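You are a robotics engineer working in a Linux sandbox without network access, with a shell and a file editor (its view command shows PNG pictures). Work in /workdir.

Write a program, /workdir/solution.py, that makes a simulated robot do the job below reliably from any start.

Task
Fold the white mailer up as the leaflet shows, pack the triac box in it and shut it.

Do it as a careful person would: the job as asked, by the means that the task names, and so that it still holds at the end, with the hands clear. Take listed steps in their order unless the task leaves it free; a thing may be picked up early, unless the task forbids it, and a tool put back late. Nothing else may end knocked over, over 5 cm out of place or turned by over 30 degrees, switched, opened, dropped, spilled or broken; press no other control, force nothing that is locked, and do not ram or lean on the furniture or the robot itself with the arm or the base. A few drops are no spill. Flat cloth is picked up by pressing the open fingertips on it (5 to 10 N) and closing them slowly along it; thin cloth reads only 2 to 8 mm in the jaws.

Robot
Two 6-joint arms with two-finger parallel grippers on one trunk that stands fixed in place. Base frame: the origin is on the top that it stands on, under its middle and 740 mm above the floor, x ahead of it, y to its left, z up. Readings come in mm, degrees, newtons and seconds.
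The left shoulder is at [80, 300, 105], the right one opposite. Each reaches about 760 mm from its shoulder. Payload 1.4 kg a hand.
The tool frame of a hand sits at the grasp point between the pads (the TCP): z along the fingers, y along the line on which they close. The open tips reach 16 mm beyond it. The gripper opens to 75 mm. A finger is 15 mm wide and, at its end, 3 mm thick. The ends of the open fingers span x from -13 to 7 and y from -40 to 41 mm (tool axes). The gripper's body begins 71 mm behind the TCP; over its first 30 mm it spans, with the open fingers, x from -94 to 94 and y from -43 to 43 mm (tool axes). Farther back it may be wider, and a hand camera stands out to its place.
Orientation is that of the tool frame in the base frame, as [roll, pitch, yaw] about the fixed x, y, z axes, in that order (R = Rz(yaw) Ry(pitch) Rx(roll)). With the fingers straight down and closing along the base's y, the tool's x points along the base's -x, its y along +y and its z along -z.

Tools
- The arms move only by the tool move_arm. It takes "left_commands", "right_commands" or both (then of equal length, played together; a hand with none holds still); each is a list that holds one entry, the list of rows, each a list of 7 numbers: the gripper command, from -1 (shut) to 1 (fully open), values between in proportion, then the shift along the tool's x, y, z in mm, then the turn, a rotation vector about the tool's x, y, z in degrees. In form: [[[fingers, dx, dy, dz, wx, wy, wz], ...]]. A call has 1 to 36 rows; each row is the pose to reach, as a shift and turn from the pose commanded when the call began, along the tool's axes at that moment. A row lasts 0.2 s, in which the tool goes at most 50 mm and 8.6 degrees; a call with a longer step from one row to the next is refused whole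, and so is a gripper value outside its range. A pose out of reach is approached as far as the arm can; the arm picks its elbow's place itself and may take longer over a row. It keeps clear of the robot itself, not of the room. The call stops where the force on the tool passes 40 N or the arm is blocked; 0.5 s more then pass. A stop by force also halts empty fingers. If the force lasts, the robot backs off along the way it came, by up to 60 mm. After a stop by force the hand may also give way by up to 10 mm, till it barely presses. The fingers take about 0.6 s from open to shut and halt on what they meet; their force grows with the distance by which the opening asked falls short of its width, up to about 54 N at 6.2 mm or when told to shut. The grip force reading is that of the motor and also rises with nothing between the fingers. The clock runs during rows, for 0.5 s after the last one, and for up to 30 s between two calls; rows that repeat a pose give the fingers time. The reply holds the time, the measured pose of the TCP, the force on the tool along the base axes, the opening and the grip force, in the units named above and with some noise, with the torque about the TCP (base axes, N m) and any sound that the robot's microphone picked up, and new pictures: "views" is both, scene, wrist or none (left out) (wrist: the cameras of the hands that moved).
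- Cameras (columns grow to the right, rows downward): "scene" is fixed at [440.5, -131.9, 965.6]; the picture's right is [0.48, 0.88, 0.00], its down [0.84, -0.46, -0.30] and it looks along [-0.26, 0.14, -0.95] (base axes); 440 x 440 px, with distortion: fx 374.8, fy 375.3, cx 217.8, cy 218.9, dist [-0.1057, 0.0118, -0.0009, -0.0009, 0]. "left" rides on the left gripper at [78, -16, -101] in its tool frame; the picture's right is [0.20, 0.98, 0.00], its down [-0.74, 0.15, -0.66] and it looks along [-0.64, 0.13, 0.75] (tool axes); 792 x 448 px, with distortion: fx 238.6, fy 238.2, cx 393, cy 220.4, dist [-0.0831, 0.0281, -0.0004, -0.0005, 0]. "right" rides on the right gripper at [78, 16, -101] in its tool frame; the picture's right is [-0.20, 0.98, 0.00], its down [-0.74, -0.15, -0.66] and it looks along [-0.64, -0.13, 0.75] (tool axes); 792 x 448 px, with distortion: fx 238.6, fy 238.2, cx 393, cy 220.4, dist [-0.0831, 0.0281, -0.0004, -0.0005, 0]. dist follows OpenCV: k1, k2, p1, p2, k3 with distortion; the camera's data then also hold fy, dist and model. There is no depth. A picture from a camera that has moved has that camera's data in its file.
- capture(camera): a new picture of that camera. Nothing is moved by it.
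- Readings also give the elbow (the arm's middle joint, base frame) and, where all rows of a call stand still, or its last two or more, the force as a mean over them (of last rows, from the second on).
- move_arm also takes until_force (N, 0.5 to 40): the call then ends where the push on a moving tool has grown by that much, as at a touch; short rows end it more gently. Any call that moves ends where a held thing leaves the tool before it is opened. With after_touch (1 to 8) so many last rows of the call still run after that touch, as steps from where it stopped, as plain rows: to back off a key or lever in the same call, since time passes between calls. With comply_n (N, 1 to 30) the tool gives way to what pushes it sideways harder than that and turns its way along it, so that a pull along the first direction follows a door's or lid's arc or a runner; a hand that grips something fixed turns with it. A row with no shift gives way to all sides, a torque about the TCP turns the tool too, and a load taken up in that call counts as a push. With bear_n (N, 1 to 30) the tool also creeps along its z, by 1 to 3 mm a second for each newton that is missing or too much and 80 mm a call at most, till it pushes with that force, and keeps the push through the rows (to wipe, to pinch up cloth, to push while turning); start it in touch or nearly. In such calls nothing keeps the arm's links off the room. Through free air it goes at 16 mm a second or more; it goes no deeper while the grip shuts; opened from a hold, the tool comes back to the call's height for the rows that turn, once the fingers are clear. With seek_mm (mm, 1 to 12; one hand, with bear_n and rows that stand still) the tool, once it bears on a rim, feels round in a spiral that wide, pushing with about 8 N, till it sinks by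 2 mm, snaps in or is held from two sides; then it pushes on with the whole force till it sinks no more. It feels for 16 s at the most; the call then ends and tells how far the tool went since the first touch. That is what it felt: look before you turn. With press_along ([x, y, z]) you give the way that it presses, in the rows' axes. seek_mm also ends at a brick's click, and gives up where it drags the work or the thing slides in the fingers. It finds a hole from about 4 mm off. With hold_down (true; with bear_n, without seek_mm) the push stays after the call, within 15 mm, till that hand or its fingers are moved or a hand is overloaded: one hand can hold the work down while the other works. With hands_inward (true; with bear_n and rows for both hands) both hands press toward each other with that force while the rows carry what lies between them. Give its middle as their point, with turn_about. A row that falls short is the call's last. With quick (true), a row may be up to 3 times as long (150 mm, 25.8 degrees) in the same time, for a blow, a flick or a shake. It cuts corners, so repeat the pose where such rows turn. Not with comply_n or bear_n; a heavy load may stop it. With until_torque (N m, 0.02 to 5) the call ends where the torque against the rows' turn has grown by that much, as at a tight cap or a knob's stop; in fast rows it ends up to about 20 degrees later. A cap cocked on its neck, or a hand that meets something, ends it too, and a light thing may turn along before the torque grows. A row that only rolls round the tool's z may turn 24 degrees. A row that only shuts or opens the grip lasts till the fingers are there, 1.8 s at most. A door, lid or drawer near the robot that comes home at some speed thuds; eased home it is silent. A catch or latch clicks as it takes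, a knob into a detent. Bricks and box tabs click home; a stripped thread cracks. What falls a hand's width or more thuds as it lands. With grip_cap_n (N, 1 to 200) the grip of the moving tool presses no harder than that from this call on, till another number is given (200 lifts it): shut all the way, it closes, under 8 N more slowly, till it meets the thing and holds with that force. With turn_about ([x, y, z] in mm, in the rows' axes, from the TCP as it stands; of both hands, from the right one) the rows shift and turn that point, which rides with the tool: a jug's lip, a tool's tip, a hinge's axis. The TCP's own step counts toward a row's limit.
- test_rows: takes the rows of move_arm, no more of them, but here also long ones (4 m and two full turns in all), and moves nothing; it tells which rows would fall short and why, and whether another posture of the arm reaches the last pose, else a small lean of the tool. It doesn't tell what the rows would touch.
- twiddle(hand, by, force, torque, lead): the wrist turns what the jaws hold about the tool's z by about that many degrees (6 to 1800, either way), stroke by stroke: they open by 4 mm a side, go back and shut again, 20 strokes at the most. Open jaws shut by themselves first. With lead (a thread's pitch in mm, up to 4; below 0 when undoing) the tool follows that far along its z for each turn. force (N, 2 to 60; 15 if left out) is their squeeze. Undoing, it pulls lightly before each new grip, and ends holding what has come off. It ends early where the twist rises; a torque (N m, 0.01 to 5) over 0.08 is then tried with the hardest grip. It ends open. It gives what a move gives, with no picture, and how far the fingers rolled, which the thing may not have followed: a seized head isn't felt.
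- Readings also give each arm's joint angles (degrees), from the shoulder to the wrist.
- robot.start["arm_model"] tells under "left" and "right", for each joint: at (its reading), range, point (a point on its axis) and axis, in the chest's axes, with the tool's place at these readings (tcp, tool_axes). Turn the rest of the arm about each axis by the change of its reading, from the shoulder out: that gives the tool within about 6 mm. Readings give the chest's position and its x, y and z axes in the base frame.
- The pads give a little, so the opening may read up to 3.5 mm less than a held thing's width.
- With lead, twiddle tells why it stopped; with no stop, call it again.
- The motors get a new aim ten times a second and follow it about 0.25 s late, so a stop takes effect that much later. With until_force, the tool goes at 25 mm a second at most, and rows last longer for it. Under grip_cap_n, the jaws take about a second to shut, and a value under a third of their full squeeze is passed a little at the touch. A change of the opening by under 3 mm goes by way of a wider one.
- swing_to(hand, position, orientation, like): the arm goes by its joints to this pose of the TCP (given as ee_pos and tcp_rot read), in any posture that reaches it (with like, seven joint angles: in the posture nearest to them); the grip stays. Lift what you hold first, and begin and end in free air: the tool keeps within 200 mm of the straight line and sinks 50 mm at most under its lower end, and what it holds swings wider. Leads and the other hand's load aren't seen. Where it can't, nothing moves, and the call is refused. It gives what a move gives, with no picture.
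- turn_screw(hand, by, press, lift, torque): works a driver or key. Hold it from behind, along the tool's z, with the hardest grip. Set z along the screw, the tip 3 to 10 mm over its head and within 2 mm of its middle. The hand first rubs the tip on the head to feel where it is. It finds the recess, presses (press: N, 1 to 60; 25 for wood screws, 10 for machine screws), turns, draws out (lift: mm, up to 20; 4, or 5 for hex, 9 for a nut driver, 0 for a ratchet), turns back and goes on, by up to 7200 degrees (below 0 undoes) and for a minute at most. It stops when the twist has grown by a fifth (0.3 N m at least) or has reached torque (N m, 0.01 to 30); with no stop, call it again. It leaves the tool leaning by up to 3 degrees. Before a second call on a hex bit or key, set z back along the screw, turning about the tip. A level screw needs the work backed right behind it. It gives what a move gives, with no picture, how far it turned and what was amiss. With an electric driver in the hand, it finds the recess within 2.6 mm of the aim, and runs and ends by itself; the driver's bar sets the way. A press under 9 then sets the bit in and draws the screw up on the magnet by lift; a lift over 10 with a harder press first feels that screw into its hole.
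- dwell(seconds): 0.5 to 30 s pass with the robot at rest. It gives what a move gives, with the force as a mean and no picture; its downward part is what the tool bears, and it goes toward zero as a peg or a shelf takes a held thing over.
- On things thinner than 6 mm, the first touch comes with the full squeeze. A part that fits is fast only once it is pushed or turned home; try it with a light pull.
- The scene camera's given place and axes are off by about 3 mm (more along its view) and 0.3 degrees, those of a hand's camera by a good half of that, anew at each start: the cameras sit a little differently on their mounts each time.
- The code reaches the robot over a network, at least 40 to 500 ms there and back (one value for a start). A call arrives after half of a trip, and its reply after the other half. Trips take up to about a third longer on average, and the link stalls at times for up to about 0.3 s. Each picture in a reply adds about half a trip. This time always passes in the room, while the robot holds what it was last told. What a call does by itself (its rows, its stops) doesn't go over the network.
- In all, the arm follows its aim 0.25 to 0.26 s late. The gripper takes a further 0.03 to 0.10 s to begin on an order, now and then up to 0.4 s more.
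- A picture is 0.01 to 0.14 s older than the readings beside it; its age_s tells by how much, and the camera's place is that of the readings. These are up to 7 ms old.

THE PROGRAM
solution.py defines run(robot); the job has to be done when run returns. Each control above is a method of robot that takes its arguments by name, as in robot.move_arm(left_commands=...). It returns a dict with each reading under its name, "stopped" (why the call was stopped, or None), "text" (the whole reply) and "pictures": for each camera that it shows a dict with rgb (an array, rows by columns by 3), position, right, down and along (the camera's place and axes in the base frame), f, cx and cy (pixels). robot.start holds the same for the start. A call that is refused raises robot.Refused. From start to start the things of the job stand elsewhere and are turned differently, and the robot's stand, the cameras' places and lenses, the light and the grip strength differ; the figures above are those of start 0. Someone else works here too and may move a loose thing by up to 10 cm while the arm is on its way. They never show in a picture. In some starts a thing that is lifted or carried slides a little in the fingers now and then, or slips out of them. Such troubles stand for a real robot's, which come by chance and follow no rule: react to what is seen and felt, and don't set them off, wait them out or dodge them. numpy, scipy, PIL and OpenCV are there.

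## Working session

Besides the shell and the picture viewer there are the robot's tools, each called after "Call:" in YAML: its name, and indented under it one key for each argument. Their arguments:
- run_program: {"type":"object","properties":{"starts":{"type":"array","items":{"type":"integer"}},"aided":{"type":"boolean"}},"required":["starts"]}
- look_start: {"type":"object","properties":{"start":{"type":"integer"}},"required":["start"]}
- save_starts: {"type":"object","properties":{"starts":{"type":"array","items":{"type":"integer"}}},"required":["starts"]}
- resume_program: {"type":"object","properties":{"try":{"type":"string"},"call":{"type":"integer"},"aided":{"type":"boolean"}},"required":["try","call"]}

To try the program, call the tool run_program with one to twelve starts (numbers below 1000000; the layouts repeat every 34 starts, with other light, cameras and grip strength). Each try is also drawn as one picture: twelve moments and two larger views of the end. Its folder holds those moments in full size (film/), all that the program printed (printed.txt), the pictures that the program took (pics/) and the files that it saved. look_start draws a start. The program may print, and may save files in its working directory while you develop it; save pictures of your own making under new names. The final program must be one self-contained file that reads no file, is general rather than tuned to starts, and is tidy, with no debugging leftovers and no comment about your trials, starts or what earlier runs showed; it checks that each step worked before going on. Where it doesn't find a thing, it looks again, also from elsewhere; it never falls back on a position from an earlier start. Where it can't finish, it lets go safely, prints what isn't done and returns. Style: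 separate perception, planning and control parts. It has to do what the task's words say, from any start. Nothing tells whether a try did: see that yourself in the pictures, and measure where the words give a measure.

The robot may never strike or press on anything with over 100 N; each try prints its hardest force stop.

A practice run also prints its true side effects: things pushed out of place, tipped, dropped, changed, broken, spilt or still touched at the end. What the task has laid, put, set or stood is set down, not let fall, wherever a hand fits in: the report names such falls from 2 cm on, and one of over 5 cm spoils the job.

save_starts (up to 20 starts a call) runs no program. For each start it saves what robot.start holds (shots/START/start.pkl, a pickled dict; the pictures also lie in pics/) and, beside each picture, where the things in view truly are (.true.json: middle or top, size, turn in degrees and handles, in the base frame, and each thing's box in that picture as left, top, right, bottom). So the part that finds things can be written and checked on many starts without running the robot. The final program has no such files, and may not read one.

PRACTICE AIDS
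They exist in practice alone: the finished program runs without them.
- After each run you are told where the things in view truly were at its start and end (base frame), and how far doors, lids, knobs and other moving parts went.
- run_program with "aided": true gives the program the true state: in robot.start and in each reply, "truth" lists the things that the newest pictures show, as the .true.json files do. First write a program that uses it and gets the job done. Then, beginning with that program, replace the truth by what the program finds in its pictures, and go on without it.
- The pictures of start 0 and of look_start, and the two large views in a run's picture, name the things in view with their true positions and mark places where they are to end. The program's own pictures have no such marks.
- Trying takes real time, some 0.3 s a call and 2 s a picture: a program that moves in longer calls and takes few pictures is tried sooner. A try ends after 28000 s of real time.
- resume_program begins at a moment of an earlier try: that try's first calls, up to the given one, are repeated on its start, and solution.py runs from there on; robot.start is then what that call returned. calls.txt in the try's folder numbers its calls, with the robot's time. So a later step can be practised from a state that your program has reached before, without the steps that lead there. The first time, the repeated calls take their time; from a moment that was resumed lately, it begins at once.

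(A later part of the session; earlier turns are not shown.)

```bash
cd /workdir; cat dev/model.py dev/track.py dev/rig.py
```

```text
from base import *
from scipy.ndimage import map_coordinates
def mirror(P): return [(-x,y) for x,y in P]
def flipy(P): return [(x,-y) for x,y in P]
EAR=[(85,54.5),(129.5,54.5),(132.5,57.5),(132.5,81.5),(108,96.6),(85,97.2)]
WING=[(76.7,102.5),(82,103),(90,106.7),(97.5,112.6),(104.3,120.5),(110.3,130.3),(116.3,144),(116.3,178.5),(76.7,193.3)]
OUTER=[(88.1,-52.8),(136.2,-52.8),(136.2,52.8),(88.1,52.8)]
TOP=[(136.2,-48),(143.2,-48),(143.2,48),(136.2,48)]
INNER=[(143.2,-48),(189.5,-45.5),(189.5,45.5),(143.2,48)]
NOTCH=[(11*np.cos(a),-100+11*np.sin(a)) for a in np.radians([180,144,108,72,36,0])]
TUCK=[(72.5,199),(72.5,223),(70,232),(64,239),(55,241.5)]
# name: parent, hinge point, axis, outline (starts and ends on the hinge)
PANELS={
 'base':(None,None,None,[(-88.1,-51.5),(88.1,-51.5),(88.1,51.5),(-88.1,51.5)]),
 'F':('base',(0,-51.5),(-1,0),[(-85,-51.5),(-85,-100)]+NOTCH+[(85,-100),(85,-51.5)]),
 'B':('base',(0,51.5),(1,0),[(85,51.5),(85,99.6),(-85,99.6),(-85,51.5)]),
 'L':('B',(0,99.6),(1,0),[(76.7,99.6),(76.7,199),(-76.7,199),(-76.7,99.6)]),
 'T':('L',(0,199),(1,0),TUCK+mirror(TUCK)[::-1]),
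}
for s,k in ((1,'r'),(-1,'l')):
    m=(lambda P:P) if s>0 else mirror
    PANELS[k+'fe']=('F',(85*s,0),(0,-s),m(flipy(EAR)))
    PANELS[k+'be']=('B',(85*s,0),(0,-s),m(EAR))
    PANELS[k+'o']=('base',(88.1*s,0),(0,-s),m(OUTER))
    PANELS[k+'t']=(k+'o',(136.2*s,0),(0,-s),m(TOP))
    PANELS[k+'i']=(k+'t',(143.2*s,0),(0,-s),m(INNER))
    PANELS[k+'w']=('L',(76.7*s,0),(0,-s),m(WING))
NAMES=list(PANELS)
def panel_poses(ang):
    T={'base':np.eye(4)}
    for n,(par,p,a,_) in PANELS.items():
        if par: T[n]=T[par]@turn([*a,0],[*p,1.5],ang.get(n,0))
    return T
def inside(poly,P):
    poly=np.asarray(poly,float);a=poly;b=np.roll(poly,-1,0);x=P[:,0,None];y=P[:,1,None]
    with np.errstate(all='ignore'):
        c=((a[:,1]>y)!=(b[:,1]>y))&(x<(b[:,0]-a[:,0])*(y-a[:,1])/(b[:,1]-a[:,1])+a[:,0])
    return c.sum(1)%2==1
def rim_points(step=4):
    out=[]
    for k,n in enumerate(NAMES):
        poly=np.array(PANELS[n][3],float)
        for a,b in zip(poly,np.roll(poly,-1,0)):
            L=np.linalg.norm(b-a);t=(b-a)/L;m=max(1,int(round(L/step)))
            P=a+np.outer((np.arange(m)+.5)/m,b-a);nn=np.array([t[1],-t[0]])
            if inside(poly,((a+b)/2+0.2*nn)[None])[0]: nn=-nn
            near=np.zeros(m,int)
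            for d,code in ((4,1),(0.3,2)):
                for o in NAMES:
                    if o!=n: near[inside(PANELS[o][3],P+d*nn)]=code
            for p,c in zip(P,near): out.append([k,*p,*t,*nn,c])
    return np.array(out)
RIM=rim_points()
def campose(c): return pose(Rot.from_matrix(np.c_[c['right'],c['down'],c['along']]).as_matrix(),c['position'])
def proj(c,T,P):
    Q=(np.asarray(P,float)-T[:3,3])@T[:3,:3];z=np.maximum(Q[...,2],1e-3);x=np.clip(Q[...,0]/z,-2.3,2.3);y=np.clip(Q[...,1]/z,-2.3,2.3)
    k1,k2,p1,p2,k3=c['dist'];r2=x*x+y*y;d=1+k1*r2+k2*r2*r2+k3*r2**3
    return np.stack([c['f']*(x*d+2*p1*x*y+p2*(r2+2*x*x))+c['cx'],c['fy']*(y*d+p1*(r2+2*y*y)+2*p2*x*y)+c['cy']],-1)
def sample(im,uv):
    uv=np.asarray(uv,np.float32);sh=uv.shape[:-1];f=uv.reshape(-1,2);n=len(f);w=1000
    g=np.zeros(((n+w-1)//w*w,2),np.float32);g[:n]=f;g=g.reshape(-1,w,2)
    o=cv2.remap(im,g,None,cv2.INTER_LINEAR,borderMode=cv2.BORDER_REPLICATE)
    return o.reshape(-1,*im.shape[2:])[:n].reshape(*sh,*im.shape[2:])
def nudge(T,d):
    return T@pose(rotv(d[3:]),d[:3])
def fit_flat(c,T,coarse=True):
    red=c['rgb'][...,0].astype(np.float32);rgb=c['rgb'].astype(np.float32);H,W=red.shape
    S=RIM[RIM[:,7]==0];P=np.c_[S[:,1:3],np.full(len(S),3.)];N=np.c_[S[:,5:7],np.zeros(len(S))];Tn=np.c_[S[:,3:5],np.zeros(len(S))]
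    def geo(T):
        uv=proj(c,T,P);t=proj(c,T,P+Tn*.2)-uv;n=np.c_[t[:,1],-t[:,0]];n/=np.linalg.norm(n,axis=1)[:,None]+1e-9
        n*=np.sign(((proj(c,T,P+N*.2)-uv)*n).sum(1))[:,None]
        ok=(uv[:,0]>4)&(uv[:,0]<W-5)&(uv[:,1]>4)&(uv[:,1]<H-5)
        return uv,n,ok
    if coarse:
        lg=np.log(red+20)
        for sig,rng,st in ((4,7,1.4),(2,1.5,0.5)):
            g=cv2.GaussianBlur(lg,(0,0),sig);G=np.dstack([cv2.Sobel(g,cv2.CV_32F,1,0),cv2.Sobel(g,cv2.CV_32F,0,1)])*sig/8
            best=(-1,T)
            for rx in np.arange(-rng,rng+.01,st):
                for ry in np.arange(-rng,rng+.01,st):
                    for rz in np.arange(-rng,rng+.01,st*2):
                        T2=nudge(T,[0,0,0,rx,ry,rz]);uv,n,ok=geo(T2)
                        sc=(np.clip(-(sample(G,uv)*n).sum(1),-.1,.2)*ok).sum()
                        if sc>best[0]: best=(sc,T2)
            T=best[1]
    for rad in (10,8,6,4,3,2.5,2,2):
        uv,n,ok=geo(T);off=np.arange(-rad-1,rad+1.01,.5)
        pr=sample(red,uv[:,None]+off[:,None]*n[:,None]);g=pr[:,:-4]-pr[:,4:];o=off[2:-2]
        k=np.clip(g.argmax(1),1,len(o)-2);i=np.arange(len(k));a,b,d=g[i,k-1],g[i,k],g[i,k+1]
        e=o[k]+.25*np.clip((a-d)/np.minimum(a-2*b+d,-1e-6),-1,1)
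        cin=sample(rgb,uv+(e[:,None]-2.5)*n);cout=sample(rgb,uv+(e[:,None]+3)*n)
        ok&=(b>12)&(cin[:,0]>.8*cin[:,2])&(cout[:,2]>1.25*cout[:,0])
        for it in range(3):
            tgt=uv+e[:,None]*n;u0=proj(c,T,P);r=((tgt-u0)*n).sum(1)
            J=np.stack([((proj(c,nudge(T,np.eye(6)[j]*.01),P)-u0)*n).sum(1)/.01 for j in range(6)],1)
            w=ok/(1+(r/(rad*.25))**2)
            T=nudge(T,np.linalg.solve(J.T@(J*w[:,None])+np.diag([.002]*3+[.02]*3),J.T@(w*r)))
    return T,ok&(abs(r)<1),r,uv
from base import *
from model import PANELS,NAMES,panel_poses,inside,RIM,proj,sample,nudge,campose
import geo
from geo import tf
POLY={n:np.array(PANELS[n][3],float) for n in NAMES}
IDX=RIM[:,0].astype(int);CUT=RIM[:,7]<2
def subtree(n): return [n]+[k for c in NAMES if PANELS[c][0]==n for k in subtree(c)]
def hull_mask(c,Tc,parts,grow):
    m=np.zeros(c['rgb'].shape[:2],np.uint8)
    for P in parts:
        z=(P-Tc[:3,3])@Tc[:3,2]
        if z.max()<20: continue
        i,j=np.triu_indices(len(P),1);u=np.linspace(0,1,5)[:,None,None];Q=(P[i]*u+P[j]*(1-u)).reshape(-1,3);Q=Q[(Q-Tc[:3,3])@Tc[:3,2]>15]
        cv2.fillConvexPoly(m,cv2.convexHull(proj(c,Tc,Q).astype(np.int32)),1)
    return cv2.dilate(m,np.ones((2*grow+1,)*2,np.uint8))
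def robot_mask(c,Tc,Ts,ws,own):
    parts=list(geo.POST)
    for h,T in Ts.items():
        parts+=[tf(T,P) for n,P in geo.hand_parts(h,round(ws[h]))[0] if not (h==own and n=='cam')]
        parts+=[P for n,P in geo.arm_parts(h,T)]
    return hull_mask(c,Tc,parts,3)
def first_hit(PP,eye,P,skip=None):
    """fraction of the way from the eye to P at which the card is first met"""
    best=np.full(len(P),np.inf)
    for k,n in enumerate(NAMES):
        I=inv(PP[n]);e=tf(I,eye);d=tf(I,P)-e;face=3. if e[2]>1.5 else 0.
        with np.errstate(all='ignore'): t=(face-e[2])/d[:,2]
        q=e[:2]+t[:,None]*d[:,:2];lo,hi=POLY[n].min(0),POLY[n].max(0)
        m=(t>0)&(t<best)&(q>lo).all(1)&(q<hi).all(1)
        if skip is not None: m&=skip!=k
        m[m]=inside(POLY[n],q[m]);best[m]=t[m]
    return best
class View:
    def __init__(s,c,Tc,mask):
        s.c=c;s.Tc=Tc;s.mask=mask;s.lg=np.log(c['rgb'][...,0].astype(np.float32)+25);s.G={}
    def grad(s,sig):
        if sig not in s.G:
            g=cv2.GaussianBlur(s.lg,(0,0),sig);s.G[sig]=np.dstack([cv2.Sobel(g,cv2.CV_32F,1,0),cv2.Sobel(g,cv2.CV_32F,0,1)])*np.hypot(sig,1)/8
        return s.G[sig]
    def edges(s,T,ang,panels=None):
        """T: camera in the mailer frame -> visible outline samples (panel index, local point), pixels, outward normals"""
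        PP=panel_poses(ang);A=np.array([PP[n] for n in NAMES]);sel=np.ones(len(RIM),bool) if panels is None else np.isin(IDX,[NAMES.index(n) for n in panels])
        S=RIM[sel];k=IDX[sel];R=A[k,:3,:3];eye=T[:3,3];z0=np.zeros(len(S))
        e=np.einsum('nji,nj->ni',R,eye-A[k,:3,3]);up=e[:,2]>1.5
        L=np.c_[S[:,1:3],3.*up];P=np.einsum('nij,nj->ni',R,L)+A[k,:3,3]
        N=np.einsum('nij,nj->ni',R,np.c_[S[:,5:7],z0]);Tn=np.einsum('nij,nj->ni',R,np.c_[S[:,3:5],z0])
        uv=proj(s.c,T,P);t=proj(s.c,T,P+.2*Tn)-uv;ln=np.linalg.norm(t,axis=1)+1e-9;n=np.c_[t[:,1],-t[:,0]]/ln[:,None]
        out=((proj(s.c,T,P+N)-uv)*n).sum(1);n*=np.sign(out)[:,None]
        rim=((proj(s.c,T,P+R[:,:,2]*np.where(up,-3,3)[:,None])-uv)*n).sum(1)
        H,W=s.mask.shape;ok=(uv>4).all(1)&(uv<[W-5,H-5]).all(1)&((P-eye)@T[:3,2]>25)&(abs(out)>.12*ln/.2)
        ok[ok]=s.mask[uv[ok,1].astype(int),uv[ok,0].astype(int)]==0
        i=np.where(ok)[0];dist=np.linalg.norm(P[i]-eye,axis=1)
        seen=first_hit(PP,eye,P[i]-1.5*N[i],k[i])>1-1/dist
        side=np.cross(Tn[i],P[i]-eye);side*=(np.sign((side*N[i]).sum(1))/np.linalg.norm(side,axis=1))[:,None]
        free=np.isinf(first_hit(PP,eye,P[i]+side*(2+dist*.01)[:,None]))
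        i=i[seen&(free|(CUT[sel][i]&(rim[i]>.8)))]
        return k[i],L[i],uv[i],n[i],np.minimum(ln[i]/.2*4/3,1)
    def score(s,T,ang,sig=1.5,panels=None):
        k,L,uv,n,w=s.edges(T,ang,panels)
        return float((w*(np.clip(-(sample(s.grad(sig),uv)*n).sum(1),-.02,.12)-.025)).sum()) if len(k) else 0.
def points(k,L,ang):
    PP=panel_poses(ang);A=np.array([PP[n] for n in NAMES]);return np.einsum('nij,nj->ni',A[k,:3,:3],L)+A[k,:3,3]
def planar(x): return pose(rotv([0,0,x[2]]),[x[0],x[1],0])
def slide(v,M,ang,reach,swing,sig,step):
    T=inv(M)@v.Tc;k,L,uv,n,w=v.edges(T,ang);P=points(k,L,ang);G=v.grad(sig);best=(-1e9,M)
    if len(P)<10: return M
    g=np.arange(-reach,reach+.01,step);D=np.array([[a,b,0] for a in g for b in g])
    for a in np.arange(-swing,swing+.01,step/2):
        uv=proj(v.c,T,P@rotv([0,0,a]).T+D[:,None]);sc=(w*np.clip(-(sample(G,uv)*n).sum(2),-.02,.12)).sum(1)
        if sc.max()>best[0]: best=(sc.max(),M@planar([*D[sc.argmax(),:2],a]))
    return best[1]
def refine(v,M,ang,free=(),cam_sd=(1.5,.4),move_sd=(10,5),rads=(6,4,3,2,2),ang_sd=6):
    free=list(free);x=np.zeros(9+len(free));sd=np.r_[move_sd[0],move_sd[0],move_sd[1],[cam_sd[0]]*3,[cam_sd[1]]*3,[ang_sd]*len(free)]
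    def state(x): return inv(M@planar(x))@nudge(v.Tc,x[3:9]),{**ang,**{n:ang.get(n,0)+d for n,d in zip(free,x[9:])}}
    for rad in rads:
        k,L,uv,n,w0=v.edges(*state(x))
        if len(k)<10: return dict(M=M,T=inv(M)@v.Tc,ang=ang,good=0,n=len(k),sd={},k=k,uv=uv,ok=np.zeros(len(k),bool),cov=np.diag(sd**2))
        off=np.arange(-rad-1.5,rad+1.51,.5);pr=sample(v.lg,uv[:,None]+off[:,None]*n[:,None]);pr=np.exp(pr);g=(pr[:,:-4]-pr[:,4:])/pr.max(1,keepdims=True);o=off[2:-2]
        j=np.clip((g*np.exp(-.5*(o/rad/1.2)**2)).argmax(1),1,len(o)-2);i=np.arange(len(j));a,b,d=g[i,j-1],g[i,j],g[i,j+1]
        e=o[j]+.25*np.clip((a-d)/np.minimum(a-2*b+d,-1e-6),-2,2);ok=(b>.07)&(abs(e)<rad)
        def f(x):
            T,A=state(x);return (proj(v.c,T,points(k,L,A))*n).sum(1)
        tgt=(uv*n).sum(1)+e;f0=f(x);J=np.stack([(f(x+.01*u)-f0)/.01 for u in np.eye(len(x))],1);dx=np.zeros(len(x))
        for it in range(4):
            r=tgt-f0-J@dx;w=ok*w0/(1+(r/(rad*.3))**2)**2*.5
            H=J.T@(J*w[:,None])+np.diag(sd**-2.);dx=np.linalg.solve(H,J.T@(w*(tgt-f0))-x/sd**2)
        x=x+dx
    T,A=state(x);ok&=abs(r)<1.2;C=np.linalg.inv(H)
    return dict(M=M@planar(x),T=T,ang=A,good=int(ok.sum()),n=len(k),sd=dict(zip(free,np.sqrt(np.diag(C))[9:])),k=k,uv=uv,ok=ok,cov=C,cam=x[3:9])
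def sweep(v,T,ang,name,lo,hi,st=2,panels=None):
    A=np.arange(lo,hi+.1,st);sc=np.array([v.score(T,{**ang,name:a},1.5,panels or [name]) for a in A]);return A[sc.argmax()],sc.max()
def overlay(v,fit,flip=True):
    im=v.c['rgb'][:,:,::-1].copy();im[v.mask>0]=im[v.mask>0]*.7+[0,0,50]
    for p,o in zip(fit['uv'],fit['ok']): cv2.circle(im,tuple((p*8).astype(int)),6,(0,255,0) if o else (0,0,255),-1,cv2.LINE_AA,3)
    return im[::-1,::-1].copy() if flip else im
from mot import *
import geo,glob,os,track
ARM={1:'right',-1:'left'}
def Rx(a): return rotv([a,0,0])
def Ry(a): return rotv([0,a,0])
def Rz(a): return rotv([0,0,a])
def cs(a): return np.cos(np.radians(a)),np.sin(np.radians(a))
def K(R,p,F=(0,0,0),g=None,tip=TIP,ang=None): return dict(R=R,p=np.array(p,float),F=np.array(F,float),g=g,tip=np.array(tip,float),ang=ang)
def fit_truth(r):
    t=truth_of(r);A=[];B=[]
    for k,p in (('F',(0,-51.5)),('B',(0,51.5)),('lo',(-88.1,0)),('ro',(88.1,0))):
        if k in t: A.append(p);B.append(t[k]['pivot'][:2])
    A.append((0,0));B.append(t['M']['centre'][:2]);A=np.array(A,float);B=np.array(B,float)
    a=A-A.mean(0);b=B-B.mean(0);y0=np.radians(t['M']['yaw'])
    yaw=np.degrees(np.arctan2((a[:,0]*b[:,1]-a[:,1]*b[:,0]).sum()+1e4*np.sin(y0),(a*b).sum()+1e4*np.cos(y0)))
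    R=Rz(yaw);return pose(R,np.r_[B.mean(0)-R[:2,:2]@A.mean(0),0])
MOUNT={'left':np.array([.9,-1.3,1.1,.07,.14,.05]),'right':np.array([.5,-1.5,1.,0,0,0])}
class Rig(Bot):
    def __init__(s,robot,off,resume=None):
        cmd=grip=None;s.past=[]
        if resume:
            s.past=pickle.load(open(glob.glob('/workdir/runs/%03d_*'%resume[0])[0]+'/log.pkl','rb'))[:resume[1]]
            cmd,grip,ang=s.past[-1][:3];cmd=dict(cmd);grip=dict(grip)
        super().__init__(robot,cmd,grip,off);s.dry=type(robot).__name__=='Dry';s.want=dict(s.cmd);s.ang=dict(ang) if resume else {};s.pics=[];s.tip={h:TIP for h in HANDS}
        s.n=len(s.past);s.F=pose(Rz(-90),[230,0,0]);s.M=s.F;s.q=0;s.E={h:np.eye(4) for h in HANDS};s.tag='';s.last=''
    def sync(s):
        for k,t in truth_of(s.r).items():
            if 'now' in t and not s.dry: s.ang[k]=t['now']
        while len(s.past)<s.n+len(s.log): s.past.append((dict(s.cmd),dict(s.grip),dict(s.ang)))
    def frame(s,q=0):
        if not s.dry: s.M=fit_truth(s.r)
        s.q=q;s.F=s.M@pose(Rz(q),[0,0,0])
    def world(s,side,k):
        m=np.diag([side,1,1.]);f=np.diag([1,side,1.])
        return s.E[ARM[side]]@s.F@tip_pose(m@k['R']@f,m@k['p'],f@k['tip']),s.F[:3,:3]@m@k['F'],f@k['tip']
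    def keys(s,side,ks):
        h=ARM[side];out=[];g=s.grip[h]
        for k in ks if isinstance(ks,list) else [ks]:
            T,F,tip=s.world(side,k);g=g if k['g'] is None else k['g'];s.want[h]=T;s.tip[h]=tip
            out.append((loaded(h,T,F,tip) if not np.isnan(ik(h,T)).any() else T,g))
            if s.dry:
                if k['ang']: s.ang.update(k['ang'])
                s.check({**s.grip,h:g},k['p'],{**s.cmd,h:out[-1][0]})
        return out
    def check(s,grip,p,cmd):
        w={h:(g+1)*37.5 for h,g in grip.items()};t=geo.report(s.want,w,s.M,s.ang)
        import re;t+=''.join(' cmd:'+x for x in re.findall(r'HANDS \d+|.-post \d+|.\.lim',geo.report(cmd,w)))
        if t!=s.last: s.say('  ',s.tag,np.round(p).astype(int) if len(p) else '',t)
        s.last=t
    def go(s,side,ks,**kw):
        s.move(**{ARM[side]:s.keys(side,ks)},**kw);s.sync()
        for _ in range(2):
            if 'held thing' in (s.r['stopped'] or ''): s.say('again');s.move(**{ARM[side]:s.keys(side,ks[-1] if isinstance(ks,list) else ks)},**kw);s.sync()
    def both(s,kr,kl,**kw):
        s.move(right=s.keys(1,kr),left=s.keys(-1,kl),**kw);s.sync()
    def glide(s,side,k,**kw):
        h=ARM[side];(T,g),=s.keys(side,k);a=ik(h,s.cmd[h]);b=ik(h,T);n=int(abs(b-a).max()/6)+2
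        s.move(**{h:[(fk(h,a+(b-a)*u),s.grip[h]+(g-s.grip[h])*u) for u in np.linspace(0,1,n)[1:]]},step=45,turn=8.3,**kw);s.sync()
    def wait(s,t):
        if not s.dry: s.r=s.robot.dwell(seconds=t);s.log.append((dict(s.cmd),s.r));s.sync()
    def tell(s,tag,*sides):
        s.tag=tag
        if s.dry: return
        r=s.r;Fi=inv(s.F);txt='%-6s#%d'%(tag,len(s.past))
        for side in sides:
            h=ARM[side];m=np.diag([side,1,1.]);Fh=Fi@inv(s.E[h]);p=m@geo.tf(Fh@s.where(h),s.tip[h]);e=p-m@geo.tf(Fh@s.want[h],s.tip[h])
            txt+=' %s%s e%s F%s w%d'%(h[0],np.round(p).astype(int),np.round(e).astype(int),np.round(m@Fi[:3,:3]@r[h+'_force']).astype(int),r[h+'_grip_width'])
        t=truth_of(r);D=inv(s.M)@fit_truth(r) if 'M' in t else np.eye(4)
        txt+=' M%d,%d,%d°t%d|'%(round(D[0,3]),round(D[1,3]),round(np.degrees(np.arctan2(D[1,0],D[0,0]))),t['M']['tilt']) if 'M' in t else ''
        seen=getattr(s,'seen',{})
        for k in SHORT.values():
            if k in t and abs(t[k]['now']-seen.get(k,0))>1.5: txt+=' %s%d'%(k,round(t[k]['now']));seen[k]=t[k]['now']
        s.seen=seen
        s.say(txt.replace('[ ','[').replace('  ',' ').replace('  ',' '),(r['stopped'] or '')[:70],r.get('sound') or '',*[l for l in r['text'].split('\n') if 'sound' in l or 'heard' in l])
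    def look(s,side,keep=False):
        h=ARM[side]
        if s.dry: return
        c=s.shot(h);r=s.r;s.sync();tr=s.log[-1][1]
        if 'M' in truth_of(tr): r['truth']=tr['truth']+[t for t in r.get('truth',[]) if t['name'] not in [u['name'] for u in tr['truth']]];s.sync()
        Ts={k:s.where(k) for k in HANDS};Tc=track.nudge(Ts[h]@inv(read(r,h))@track.campose(c),MOUNT[h])
        v=track.View(c,Tc,track.robot_mask(c,Tc,Ts,{k:r[k+'_grip_width'] for k in HANDS},h));M=fit_truth(r)
        f=track.refine(v,track.slide(v,M,s.ang,10,2,2,2),s.ang,cam_sd=(2.5,.7))
        if not keep: s.M=M;s.F=M@pose(Rz(s.q),[0,0,0])
        if f['good']>40: s.E[h]=Tc@inv(f['T'])@inv(M)
        p=geo.tf(Ts[h],TIP);s.say('look',h,f['good'],f['n'],geo.tf(s.E[h],p)-p)
        cv2.imwrite('fit%03d.png'%len(s.past),track.overlay(v,f))
    def snap(s,*views):
        Ts=s.want if s.dry else {h:inv(s.E[h])@s.where(h) for h in HANDS};ws={h:(g+1)*37.5 if s.dry else s.r[h+'_grip_width'] for h,g in s.grip.items()}
        M=s.M if s.dry else fit_truth(s.r)
        s.pics.append((s.tag,dict(Ts),ws,M,dict(s.ang),views or ((200,25),)))
    def save(s):
        s.sync();pickle.dump(s.past,open('log.pkl','wb'));pickle.dump(s.pics,open('snaps.pkl','wb'))
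```

```bash
cd /workdir; cat dev/st0.py dev/st1.py dev/st2.py
```

```text
from rig import *
def park(b):
    t=truth_of(b.r)['box'];c=np.array(t['centre'][:2]+[0.]);b.F=np.eye(4)
    def P(az,p): return tip_pose(R_of([*cs(az),0],[0,0,-1]),p)
    a=t['yaw']+360
    b.move(left=[(P(a,c+[0,0,70]),1),P(a,c+[0,0,8])],hold=1);b.move(left=(None,-1),hold=3,grip_cap_n=20)
    b.move(left=[P(a,c+[0,0,14]),P(180,[225,365,14]),P(180,[225,365,7])],hold=1)
    b.move(left=(None,1),hold=3,grip_cap_n=200);b.move(left=[P(180,[225,365,90]),P(180,[300,340,130])]);b.sync()
def slot_move(b,h,sx,dirx,goal):
    M=fit_truth(b.r) if not b.dry else b.M;b.M=M
    R=Ry(-7*sx)@R_of([0,dirx,0],[0,0,-1]);tip=np.array([-.5,-38.7*sx*dirx,16.]);S=np.array([81.75*sx,0,0])
    def PS(M,p,F=(0,0,0)): return loaded(h,M@tip_pose(R,p,tip),np.array(F,float),tip)
    b.move(**{h:(None,1)});b.swing(h,PS(M,S+[-3*sx,0,30]));b.look(1 if h=='right' else -1);M=b.E[h]@b.M
    b.move(**{h:[PS(M,S+[-3*sx,0,8]),PS(M,S+[-3*sx,0,3],[0,0,-3])]},hold=1)
    b.move(**{h:[PS(M,S+[d*sx,0,2],M[:3,:3]@[2.5*sx,0,-3]) for d in (0,3,6)]},hold=1,views='wrist');b.say('slot',geo.tf(inv(M)@b.where(h),tip))
    y0=np.degrees(np.arctan2(M[1,0],M[0,0]))%360;sg=np.sign(goal[2]-y0)
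    def Mat(u): return b.E[h]@pose(Rz(y0+(goal[2]-y0)*u),b.M[:3,3]+(np.r_[goal[:2],0]-b.M[:3,3])*min(1,2*u))
    def at(u,tw,fr=2):
        v=(Mat(u+.005)-Mat(max(u-.005,0)))@np.r_[S,1]
        return PS(Mat(u)@turn([0,0,1],S,tw),S+[0,0,1],fr*unit(v[:3])+[0,0,-2])
    b.move(**{h:[at(u,sg*min(11,u*100)) for u in np.linspace(0,1,25)[1:]]},step=8,turn=4,hold=1)
    b.move(**{h:at(1,0,0)},hold=1,turn=4)
    T=b.where(h);b.move(**{h:[T,shifted(T,[0,0,30])]},views='scene');b.sync();b.say(tstr(b.r))
    if b.dry: b.M=Mat(1)
def prepare(b):
    park(b)
    slot_move(b,'right',1,1,(295,50,180))
    b.move(right=shifted(b.cmd['right'],[0,0,40]));b.swing('right',tip_pose(hand_R(30,10),[290,-200,110]));b.shot('scene');b.sync()
    b.want=dict(b.cmd);b.frame(90);b.E={h:np.eye(4) for h in HANDS};b.tell('ready')
from rig import *
from model import panel_poses
def hold(b,s,R,x,y,f=20,g=None):
    b.go(s,[K(R,[x,y,30],g=g),K(R,[x,y,8])],step=14);b.go(s,K(R,[x,y,1],[0,0,-f]),hold=1,step=12);b.held=(s,R,x,y)
def unhold(b,up=30):
    s,R,x,y=b.held;b.go(s,[K(R,[x,y,6]),K(R,[x,y,up])])
def SP(t): return Ry(t)@R_of([0,-1,0],[0,0,-1])     # jaws along X, camera to the front, body leaning out by t
def JR(t,l=0): return Ry(t)@Rx(l)@R_of([0,-1,0],[0,0,-1])
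def G(w): return w/37.5-1
def lower_tip(w): return np.array([0,-w/2 if (SP(0)@[0,1,0])[0]<0 else w/2,16.])
def at(b,s):
    h=ARM[s];return np.diag([s,1,1.])@geo.tf(inv(b.F)@inv(b.E[h])@b.where(h),b.tip[h])
def pry(b,s,hinge,edge,y,top,N,lift,down=4,w=40,lean=16,n=6,k=.6):
    tip=lower_tip(w);R=SP(lean)
    b.glide(s,K(R,[edge+8,y,25],g=G(w),tip=tip),hold=1);b.look(s)
    b.go(s,[K(R,[edge+8,y,5],tip=tip),K(R,[edge+8,y,0],[0,0,-down],tip=tip)],hold=1,step=10);z=1 if b.dry else at(b,s)[2]
    b.go(s,[K(R,[edge+8,y,z],[-.9*down,0,-down],tip=tip),K(R,[edge,y,z],[-.9*down,0,-down],tip=tip),K(R,[edge,y,z],[-5-.5*down,0,-down],tip=tip)],hold=1,step=6)
    b.tell('in',s);L=(edge if b.dry else at(b,s)[0])-hinge;ks=[K(R,[hinge+L,y,z],[-5,0,0],tip=tip)]
    b.go(s,ks[0])
    for a in np.linspace(0,top,n+1)[1:]:
        c,sn=cs(a);f=lift*min(1,a/25);m=5+(N-5)*min(1,a/15)
        ks.append(K(SP(lean-a*k),[hinge+L*c,y,z+L*sn],[-m*c-f*sn,0,-m*sn+f*c],tip=tip))
    for k_ in ks[1:]: b.go(s,k_,step=8,turn=4);b.tell('lift',s)
    c,sn=cs(top*.5)
    b.go(s,[K(SP(lean-top*k/2),[hinge+L*c,y,1+L*sn],[-3*c,0,-3*sn],tip=tip),K(SP(lean),[edge+12,y,5+L*sn],tip=tip)],hold=1);b.tell('off',s)
def arc(hinge,y,a,r,f,lean,name):
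    c,sn=cs(a);return K(SP(lean),[hinge+r*c+3.5*sn,y,1.5+r*sn-3.5*c],[-f*sn,0,f*c],g=-1,ang={name:a})
def press_down(b,s,name,y,lean,forces,dwell,r=39):
    for a,f in forces:
        k=arc(51.5,y,a,r,0,lean,name);k['F']=f*np.array([-cs(15)[1],0,-cs(15)[0]]);b.go(s,k,step=5,hold=2);b.tell('f%d'%f,s)
    b.snap((180,10));b.wait(dwell);b.tell('dwell',s)
def back_wall(b,s=1):
    b.tag='bw';R=SP(49)
    b.glide(-s,K(R,[30,0,50],g=-1),hold=1);b.look(-s);hold(b,-s,R,30,0);b.tell('hold',-s)
    R=SP(57);y=98
    b.glide(s,K(R,[205,y,30],g=-1),hold=1);b.look(s)
    b.go(s,[K(R,[205,y,-22]),K(R,[172,y,-22])],hold=1,step=12);b.tell('under',s)
    def wing(a,f): return K(R,[51.5+118*cs(a)[0],y,118*cs(a)[1]],f*np.array([-cs(a)[1],0,cs(a)[0]]),ang=dict(B=max(a*.9,50*(f==0)),L=min(12,a*.5)*(f>0)))
    b.go(s,[wing(a,2) for a in (10,25,42,60,76,90,105)],step=14,hold=10);b.tell('wing',s)
    b.go(s,[wing(a,0) for a in (90,70,50,38)]+[K(SP(62),[140,60,45]),K(SP(62),[105,0,28])],step=20,hold=1);b.tell('off',s)
    push_arc(b,s,'B',0,39,[(48,0,62),(62,3.5,60),(80,6,57),(98,7,52),(116,7,45),(135,7,37)])
    unhold(b,12);b.go(-s,[K(SP(49),[120,0,25]),K(SP(45),[220,0,30])],step=30);b.tell('left',s)
    press_down(b,s,'B',0,30,((143,12),(148,17)),20)
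    b.go(s,[arc(51.5,0,a,35,0,55 if a<120 else 35,'B') for a in (140,130,110,90,75)]+[K(R,[140,0,50],ang=dict(B=90,L=0))],hold=1);b.tell('free',s)
    b.go(-s,K(SP(45),[130,30,50]))
def polar(b,s):
    p=at(b,s);x,z=p[0]-51.5,p[2]-1.5;r=np.hypot(x,z);return np.degrees(np.arctan2(z,x)+3.5/r),r
def push_arc(b,s,name,y,r,steps,out=.7):
    extra=0
    for a,f,lean in steps:
        k=arc(51.5,y,a,r,f+extra,lean,name);k['F']+=out*np.array([cs(a)[0],0,cs(a)[1]]);b.go(s,k,step=8,hold=1);b.tell('a%d'%a,s)
        if not b.dry:
            am,rm=polar(b,s);extra=np.clip(extra+.13*(a-am),-2,6);b.say('    a%d r%d x%.1f'%(am,rm,extra))
def front_wall(b,s=-1):
    b.tag='fw';R=JR(0,25)
    b.go(-s,[K(SP(50),[190,0,70]),K(JR(30,25),[160,-30,235]),K(JR(22,30),[50,-30,235]),K(JR(15,30),[-45,-30,225]),K(JR(3,28),[-45,-25,130]),K(R,[-40,-10,50])],step=35,hold=1);b.look(-s);b.go(-s,K(R,[0,-5,35]));hold(b,-s,R,0,-5,24);b.tell('hold',-s)
    R=SP(55);y=70
    b.go(s,K(R,[120,y,25]),hold=1);b.look(s);b.go(s,[K(R,[120,y,-18]),K(R,[90,y,-18])],hold=1,step=12);b.tell('under',s)
    b.go(s,arc(51.5,y,0,39,2,55,'F'));push_arc(b,s,'F',y,40,[(15,4,55),(32,5.5,55),(50,6.5,55),(68,7,55),(86,7,55),(104,7,55),(120,7,55),(135,7,55)])
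    press_down(b,s,'F',y,55,((143,11),(148,15)),20,40)
    b.go(s,[arc(51.5,y,a,39,0,55,'F') for a in (140,130,110,90,75)]+[K(R,[110,y,50],ang=dict(F=90))],hold=1);b.tell('free',s)
    unhold(b,70);b.go(s,K(SP(30),[230,0,90]));b.shot('scene');b.sync();b.tell('done')
from st1 import *
def HR(t,l=0): return Rx(l)@Ry(t)@R_of([1,0,0],[0,0,-1])    # jaws along Y, camera outward, body leaning out by t and to the front by l
GRIP=(40,-52.5,26)
def take(b,s,t=40):
    b.tag='take';x,y,z=GRIP;R=b.R=HR(t)
    b.glide(s,K(R,[x,y,75],g=G(30)),hold=1);b.look(s)
    b.go(s,K(R,[x,y,z]),hold=1,step=14);b.go(s,K(R,[x,y,z],g=-1),hold=3);b.tell('take',s)
def carry(b,s,goal,up=8):
    x,y,z=GRIP;R=b.R;M0=b.M;y0=np.degrees(np.arctan2(M0[1,0],M0[0,0]));d=(goal[2]-y0+180)%360-180;n=int(abs(d)/8)+3;ks=[]
    for u,h in [(0,up)]+[(u,up) for u in np.linspace(0,1,n)[1:]]+[(1,0)]:
        b.M=b.F=pose(Rz(y0+d*u),M0[:3,3]+(np.r_[goal[:2],0]-M0[:3,3])*u);ks+=b.keys(s,K(R,[x,y,z+h]))
    b.move(**{ARM[s]:ks},step=12,hold=1);b.sync();b.tell('carry',s)
def own(s,n): return ('r' if s>0 else 'l')+n
def on(b,s,n,ang,p):
    """point p of a flat panel and the panel's inward normal, in the side's frame"""
    A={('r'+k[1:] if k[0]==own(s,'') else k):v for k,v in b.ang.items() if k[0]!=own(-s,'')};A.update({('r'+k if k not in 'FBLT' else k):v for k,v in ang.items()})
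    T=panel_poses(A)['r'+n if n not in 'FBLT' else n];return geo.tf(T,np.array(p,float)),T[:3,2]
def retilt(b,s,t=40,f=8):
    x,y,z=GRIP;b.go(s,K(b.R,[x,y,z],g=G(16)),hold=1);b.R=HR(t);b.go(s,K(b.R,[x,y,z]),hold=1);b.go(s,K(b.R,[x,y,z],g=-1),hold=2);b.go(s,K(b.R,[x,y,z],[0,0,-f]));b.tell('grip',s)
def ear(b,s,n,top=146,dwell=12):
    b.tag=n;sg=1 if n=='be' else -1;R=HR(42,28) if sg>0 else HR(45,0)
    def key(a,f,r=40,d=4.5):
        p,nn=on(b,s,n,{n:a},[85+r,sg*74,1.5-d]);return K(R if sg<0 or a>40 else HR(50,0 if a<0 else 12),p,f*nn,g=-1,ang={own(s,n):max(a,0)} if f else None)
    k=key(-20,0,43,12);b.glide(s,K(k['R'],k['p']+[35,0,15],g=-1),hold=1);b.look(s);k=key(-20,0,43,12)
    b.go(s,[K(k['R'],k['p']+[25,0,0]),k],step=15)
    for A in ((-10,10,30,50,70,90),(110,130,top)):
        b.go(s,[key(a,1.5) for a in A],step=12,hold=1);b.tell('a%d'%A[-1],s)
    b.snap((200,40));b.wait(dwell);b.tell('dwell',s)
    k=key(90,0,38,6);b.go(s,[key(a,0,38,6) for a in (140,120)]+[k,K(R,k['p']+[15,0,45],ang={own(s,n):90}),K(R,[150,0,70])],step=15);b.tell('free',s)
def nudge_wall(b,s):
    b.tag='nudge';R=HR(58)
    b.go(s,[K(HR(50),[160,40,100]),K(R,[150,100,108]),K(R,[98,100,108])],step=25);b.go(s,K(R,[98,42,108]),step=10,hold=2);b.tell('nudge',s)
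    b.go(s,[K(R,[98,70,108]),K(R,[150,70,108])],step=15);b.tell('after',s)
```

```bash
cd /workdir; cat dev/st3.py dev/st4.py dev/st5.py; cat solution.py
```

```text
from st2 import *
def JR(t,l=0): return Ry(t)@Rx(l)@R_of([0,-1,0],[0,0,-1])   # jaws along X, leaning out by t, to the front by l
def chain_pt(b,s,o,t,i,x=174,d=1.5):
    return on(b,s,'i',dict(o=o,t=t,i=i),[x,-7,-d])
def A3(s,o,t,i): return {own(s,'o'):o,own(s,'t'):t,own(s,'i'):i}
def raise_box(b,s,up,roll,f=0):
    x,y,z=GRIP;b.go(s,K(Ry(roll)@b.R,[x,y,z+up],[0,0,-f]),hold=1,step=10)
def side_up(b,s):
    b.tag='side';R=Rz(15)@JR(54)
    b.glide(s,K(R,[220,0,40],g=-1),hold=1);b.look(s)
    raise_box(b,-s,12,4);b.tell('raised',-s)
    b.go(s,[K(R,[215,0,8]),K(R,[174,0,7])],hold=1,step=12);b.tell('under',s)
    b.go(s,K(R,[174,0,16]));raise_box(b,-s,-1,0);raise_box(b,-s,0,0,8);b.tell('down',s,-s);b.frame(0)
    for (o,t),w,l in (((16,8),0,0),((40,8),0,5),((62,8),0,12),((85,8),20,20),((91,30),42,28)):
        p,n=chain_pt(b,s,o,t,8)
        b.go(s,K(Rz(15*(o<70))@JR(54,l),p,n*min(2.5,o/20),g=G(w),tip=[0,w/2+1.2,16],ang=A3(s,o,t,8)),step=12,hold=1)
    b.snap((180,10))
def heard(b): return b.dry or 'click' in b.r['text'].split('heard')[-1]
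def side_over(b,s):
    h=ARM[s]
    def key(t_,i_,lean,f):
        p,n=chain_pt(b,s,91,t_,i_,d=0);c,sn=cs(lean);w=(90.5-p[0])/c if lean>0 else (90.5-p[0])*c-(50-p[2])*sn
        return K(JR(lean,36),p,n*f,g=G(w),tip=[0,w/2,16],ang=A3(s,91,t_,i_))
    for a in ((52,10,50,3),(74,10,40,3),(96,10,30,3),(96,27,16,3),(96,43,3,2),(96,57,-8,1)):
        b.go(s,key(*a),step=8,turn=5,hold=1);b.tell('a%d'%(a[0]+a[1]),s)
    b.snap((180,10))
    for rock in (8,11,14):
        b.go(s,K(JR(-rock,36),[82,-7,21],g=-1,ang=A3(s,90,80,90)),hold=4,grip_cap_n=20);b.tell('pinch',s)
        b.go(s,K(JR(rock*.7,36),[84,-7,22],ang=A3(s,90,80,100)),hold=2,turn=3);b.tell('rock',s)
        b.go(s,K(JR(0,36),[84.6,-7,22]),hold=2,turn=3);b.tell('level',s)
        if b.dry or b.r[h+'_grip_width']<12: break
        b.go(s,K(JR(-rock,36),[79,-7,21],g=G(25)),hold=2)
    b.go(s,K(JR(0,36),[84.6,-7,18],[0,0,-16],g=-1),hold=2,step=4,grip_cap_n=12);b.tell('push',s);ok=heard(b)
    b.go(s,K(JR(0,36),[84.6,-7,18]));b.go(s,K(JR(0,36),[84.6,-7,18],g=G(26)),hold=2,grip_cap_n=200);b.tell('open',s)
    b.go(s,K(JR(10,36),[90,-25,80]),hold=1);b.tell('free',s);b.shot(h);assert b.dry or b.ang[own(s,'o')]>85
from st3 import *
def release(b,s):
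    x,y,z=GRIP;R=b.R;b.go(s,K(R,[x,y,z]));b.go(s,K(R,[x,y,z],g=G(18)),hold=2);b.go(s,[K(R,[x+10,y,70]),K(R,[150,y,100])],step=25);b.tell('rel',s)
def swap(b,s,goal):
    release(b,-s);b.frame(0);take(b,s);carry(b,s,goal);b.frame(0);b.look(s);raise_box(b,s,0,0,8);b.frame(0)
def pack(b):
    b.tag='pack';t=truth_of(b.r).get('box') or dict(centre=[230,360],yaw=180);c=np.array(t['centre'][:2]+[0.]);a=t['yaw']%360
    def P(az,p): return tip_pose(R_of([*cs(az),0],[0,0,-1]),p)
    b.swing('left',P(a,c+[0,0,80]));b.move(left=[(None,1),P(a,c+[0,0,8])],hold=1);b.move(left=(None,-1),hold=3,grip_cap_n=20);b.move(left=P(a,c+[0,0,75]));b.sync()
    R=HR(0);b.glide(-1,K(R,[130,-12,75]),hold=1);b.look(-1);b.go(-1,[K(R,[0,-12,72]),K(R,[0,-3,70])],hold=1);b.go(-1,K(R,[0,-3,11],[0,0,-3]),step=12,hold=2);b.tell('down',-1)
    b.go(-1,K(R,[0,-3,11],g=G(63)),hold=3,grip_cap_n=200);b.go(-1,[K(R,[0,-6,70]),K(R,[130,-20,80])]);b.tell('packed',-1)
from st4 import *
def steady(b,s):
    b.tag='steady';R=HR(36,26)
    b.glide(s,K(R,[110,-40,110],g=-1),hold=1);b.look(s);b.go(s,[K(R,[25,-8,70]),K(R,[25,-8,40])],step=20);b.go(s,K(R,[25,-8,33],[0,0,-16]),hold=1,step=12);b.tell('steady',s)
def unsteady(b,s):
    R=HR(36,26);b.go(s,[K(R,[25,-8,38]),K(R,[30,-15,70]),K(R,[130,-40,100])],step=20)
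def wing(b,s,dwell=5):
    b.tag='wing';u,v=38,28
    def key(a,f,w=50,off=0,g=None):
        yaw=np.interp(a,[30,90],[22,0]);off+=9*np.tan(np.radians(max(0,yaw+10-a)));lid=np.interp(a,[0,10,50,100],[0,1,1,0])*(f>0)
        p,n=on(b,s,'w',dict(w=a,L=L0+3*lid,B=B0+(91-B0)*lid),[76.7+v-4*(a>140),99.6+u,-1.2-off])
        return K(Rz(-yaw)@HR(65),p,f*n,g=G(w) if g is None else g,tip=[-7,w/2+1.2,16],ang={own(s,'w'):a} if f else None)
    L0,B0=b.ang['L'],b.ang['B'];k=key(0,0,off=12);b.glide(s,K(k['R'],k['p']+[40,0,0],g=k['g'],tip=k['tip']),hold=1);b.look(s);L0,B0=b.ang['L'],b.ang['B']
    b.go(s,[key(0,0,off=12),key(0,0,off=3)],step=15)
    for A,f in (((10,25),3.6),((40,55),4.4),((70,85),4.4),((100,115),4.4)):
        b.go(s,[key(a,f) for a in A],step=10,hold=1);b.tell('w%d'%A[-1],s)
    b.go(s,[key(130,3.5,36),key(145,2,26)],step=10,hold=1);b.tell('w145',s)
    b.go(s,key(175,0,8,g=-1),hold=4,grip_cap_n=15);b.tell('pinch',s);b.snap((200,30));b.wait(dwell);b.tell('dwell',s)
    b.go(s,[key(150,0,28),key(120,0,45),key(90,0,50,2)],step=10,grip_cap_n=200);k=key(90,0,50,2);b.go(s,K(k['R'],k['p']+[60,0,10],tip=k['tip'],ang={own(s,'w'):100}));b.tell('free',s)
def flap(b,s,top=112,dwell=4):
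    b.tag='flap';L0,B0=b.ang['L'],b.ang['B']
    def key(a,g=None,back=0):
        L=L0+(-20-L0)*np.clip((a-30)/(top-30),0,1);p,n=on(b,s,'T',dict(T=a,L=L,B=B0),[45,199+25,1.5]);R=Rx(a+L+B0-90)@HR(48)
        return K(R,p-back*R[:,2],[0,3*np.clip((a-62)/20,0,1),0],g=g,ang=dict(T=a,L=L) if not back else None)
    b.go(s,K(HR(60,10),[140,50,170],g=G(50)));b.go(s,key(0,G(50),45),hold=1);b.look(s);L0,B0=b.ang['L'],b.ang['B']
    b.go(s,key(0),hold=1,step=15);b.go(s,key(0,-1),hold=3);b.tell('grip',s)
    b.go(s,[key(a) for a in np.linspace(0,top,9)[1:]],hold=1);b.tell('roll',s);b.snap((200,30));b.wait(dwell)
    b.go(s,[key(a) for a in np.linspace(top,62,4)[1:]]);b.go(s,key(62,G(24)),hold=2);b.go(s,key(62,None,50));b.tell('free',s)
def wall_press(b,s,f=16):
    b.tag='press';R=JR(38,5);tip=[0,-2.3,16]
    b.go(s,K(R,[110,-14,85],g=-1,tip=tip),hold=1);b.look(s);b.go(s,K(R,[84.5,-14,58],tip=tip),hold=1);b.go(s,K(R,[84.5,-14,51],[-1,0,-4],tip=tip),hold=1,step=8);b.tell('touch',s)
    b.go(s,K(R,[84.5,-14,51],[-.2*f,0,-f],tip=tip),hold=1,step=8);b.tell('press',s)
def tuck(b,s,d=26,X=-25,ML=130,w=35):
    b.tag='tuck';B0=b.ang['B'];L0=b.ang['L'];T0=b.ang['T'];tip=[5,w/2,16]
    def key(L,T,mt=0,ml=0,off=0,extra=(0,0),B=91.5):
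        p,n=on(b,s,'T',dict(T=T,L=L,B=B),[X,199+d,-off]);_,m=on(b,s,'L',dict(L=L,B=B),[0,0,0]);t=np.cross(n,[1,0,0]);N=mt/d;rest=ml-N*(99.4*cs(T)[0]+d)
        r=unit((p-[0,50.3,49.6])*[0,1,1])
        return K(Rx(max(L-33,-5))@HR(40),p,N*n+(rest/85*m if rest>0 else rest/99*t)-extra[0]*r+extra[1]*np.cross([1,0,0],r),g=G(w),tip=tip,ang=dict(L=L,T=T,B=B) if mt else None)
    def pol(p): return np.array([np.hypot(p[1]-50.3,p[2]-49.6),np.degrees(np.arctan2(50.3-p[1],p[2]-49.6))])
    k=key(L0,T0,off=12,B=B0);b.go(s,[K(HR(45,30),[110,0,200],g=G(w)),K(k['R'],k['p']+[60,0,15],tip=tip)],hold=1);b.look(s)
    b.go(s,k,hold=1);b.go(s,key(L0+5,T0+5,40,100),hold=1,step=8);b.tell('touch',s)
    ex=np.zeros(2)
    for L,T in ((10,76),(18,86),(26,96),(34,106),(41,113),(47,116),(52,117),(57,117),(63,116),(68,114),(73,110)):
        k=key(L,T,40+1.2*(T-T0),ML,extra=ex);b.go(s,k,hold=1,step=10);b.tell('L%dT%d'%(L,T),s)
        if L==41: b.look(s)
        if not b.dry: e=pol(at(b,s))-pol(k['p']);ex=np.clip(ex+e*[.25,-.15],[-2,-2],[7,2]);b.say('     ',e,ex)
        if L in(26,52,73): b.snap((90*s+180,10))
    def lid(L,l,w,f): p,m=on(b,s,'L',dict(L=L,B=91.5),[X,99.6+78,0]);return K(Rx(l)@HR(40),p,f*m,g=G(w),tip=[5,-w/2,16],ang=dict(L=L,T=90+(90-L)*.7))
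    b.go(s,[lid(74,25,w,2.5),lid(76,8,w+4,2.5),lid(78,0,44,3)],hold=1,step=8,turn=5);b.tell('turn',s);b.snap((90*s+180,10))
    b.go(s,[lid(84,0,44,4),lid(88,0,44,7)],hold=1,step=8);b.tell('shut',s);b.go(s,lid(88,0,44,13),hold=1,step=8);b.tell('press',s);b.snap((90*s+180,10));b.wait(10)
    k=lid(88,0,44,0);b.go(s,[k,K(k['R'],k['p']+[0,0,30],tip=k['tip'])],hold=1,step=10);b.tell('off',s);b.wait(5);b.tell('wait',s)
import sys; sys.path.insert(0,'/workdir/dev')
from st5 import *
def run(robot):
    b=Rig(robot,OFF[33],(37,232))
    if b.dry: b.M=pose(Rz(268),[244,23,0])
    try:
        b.frame(0);b.tell('start')
        wall_press(b,-1);tuck(b,1)
    finally: b.save()
```

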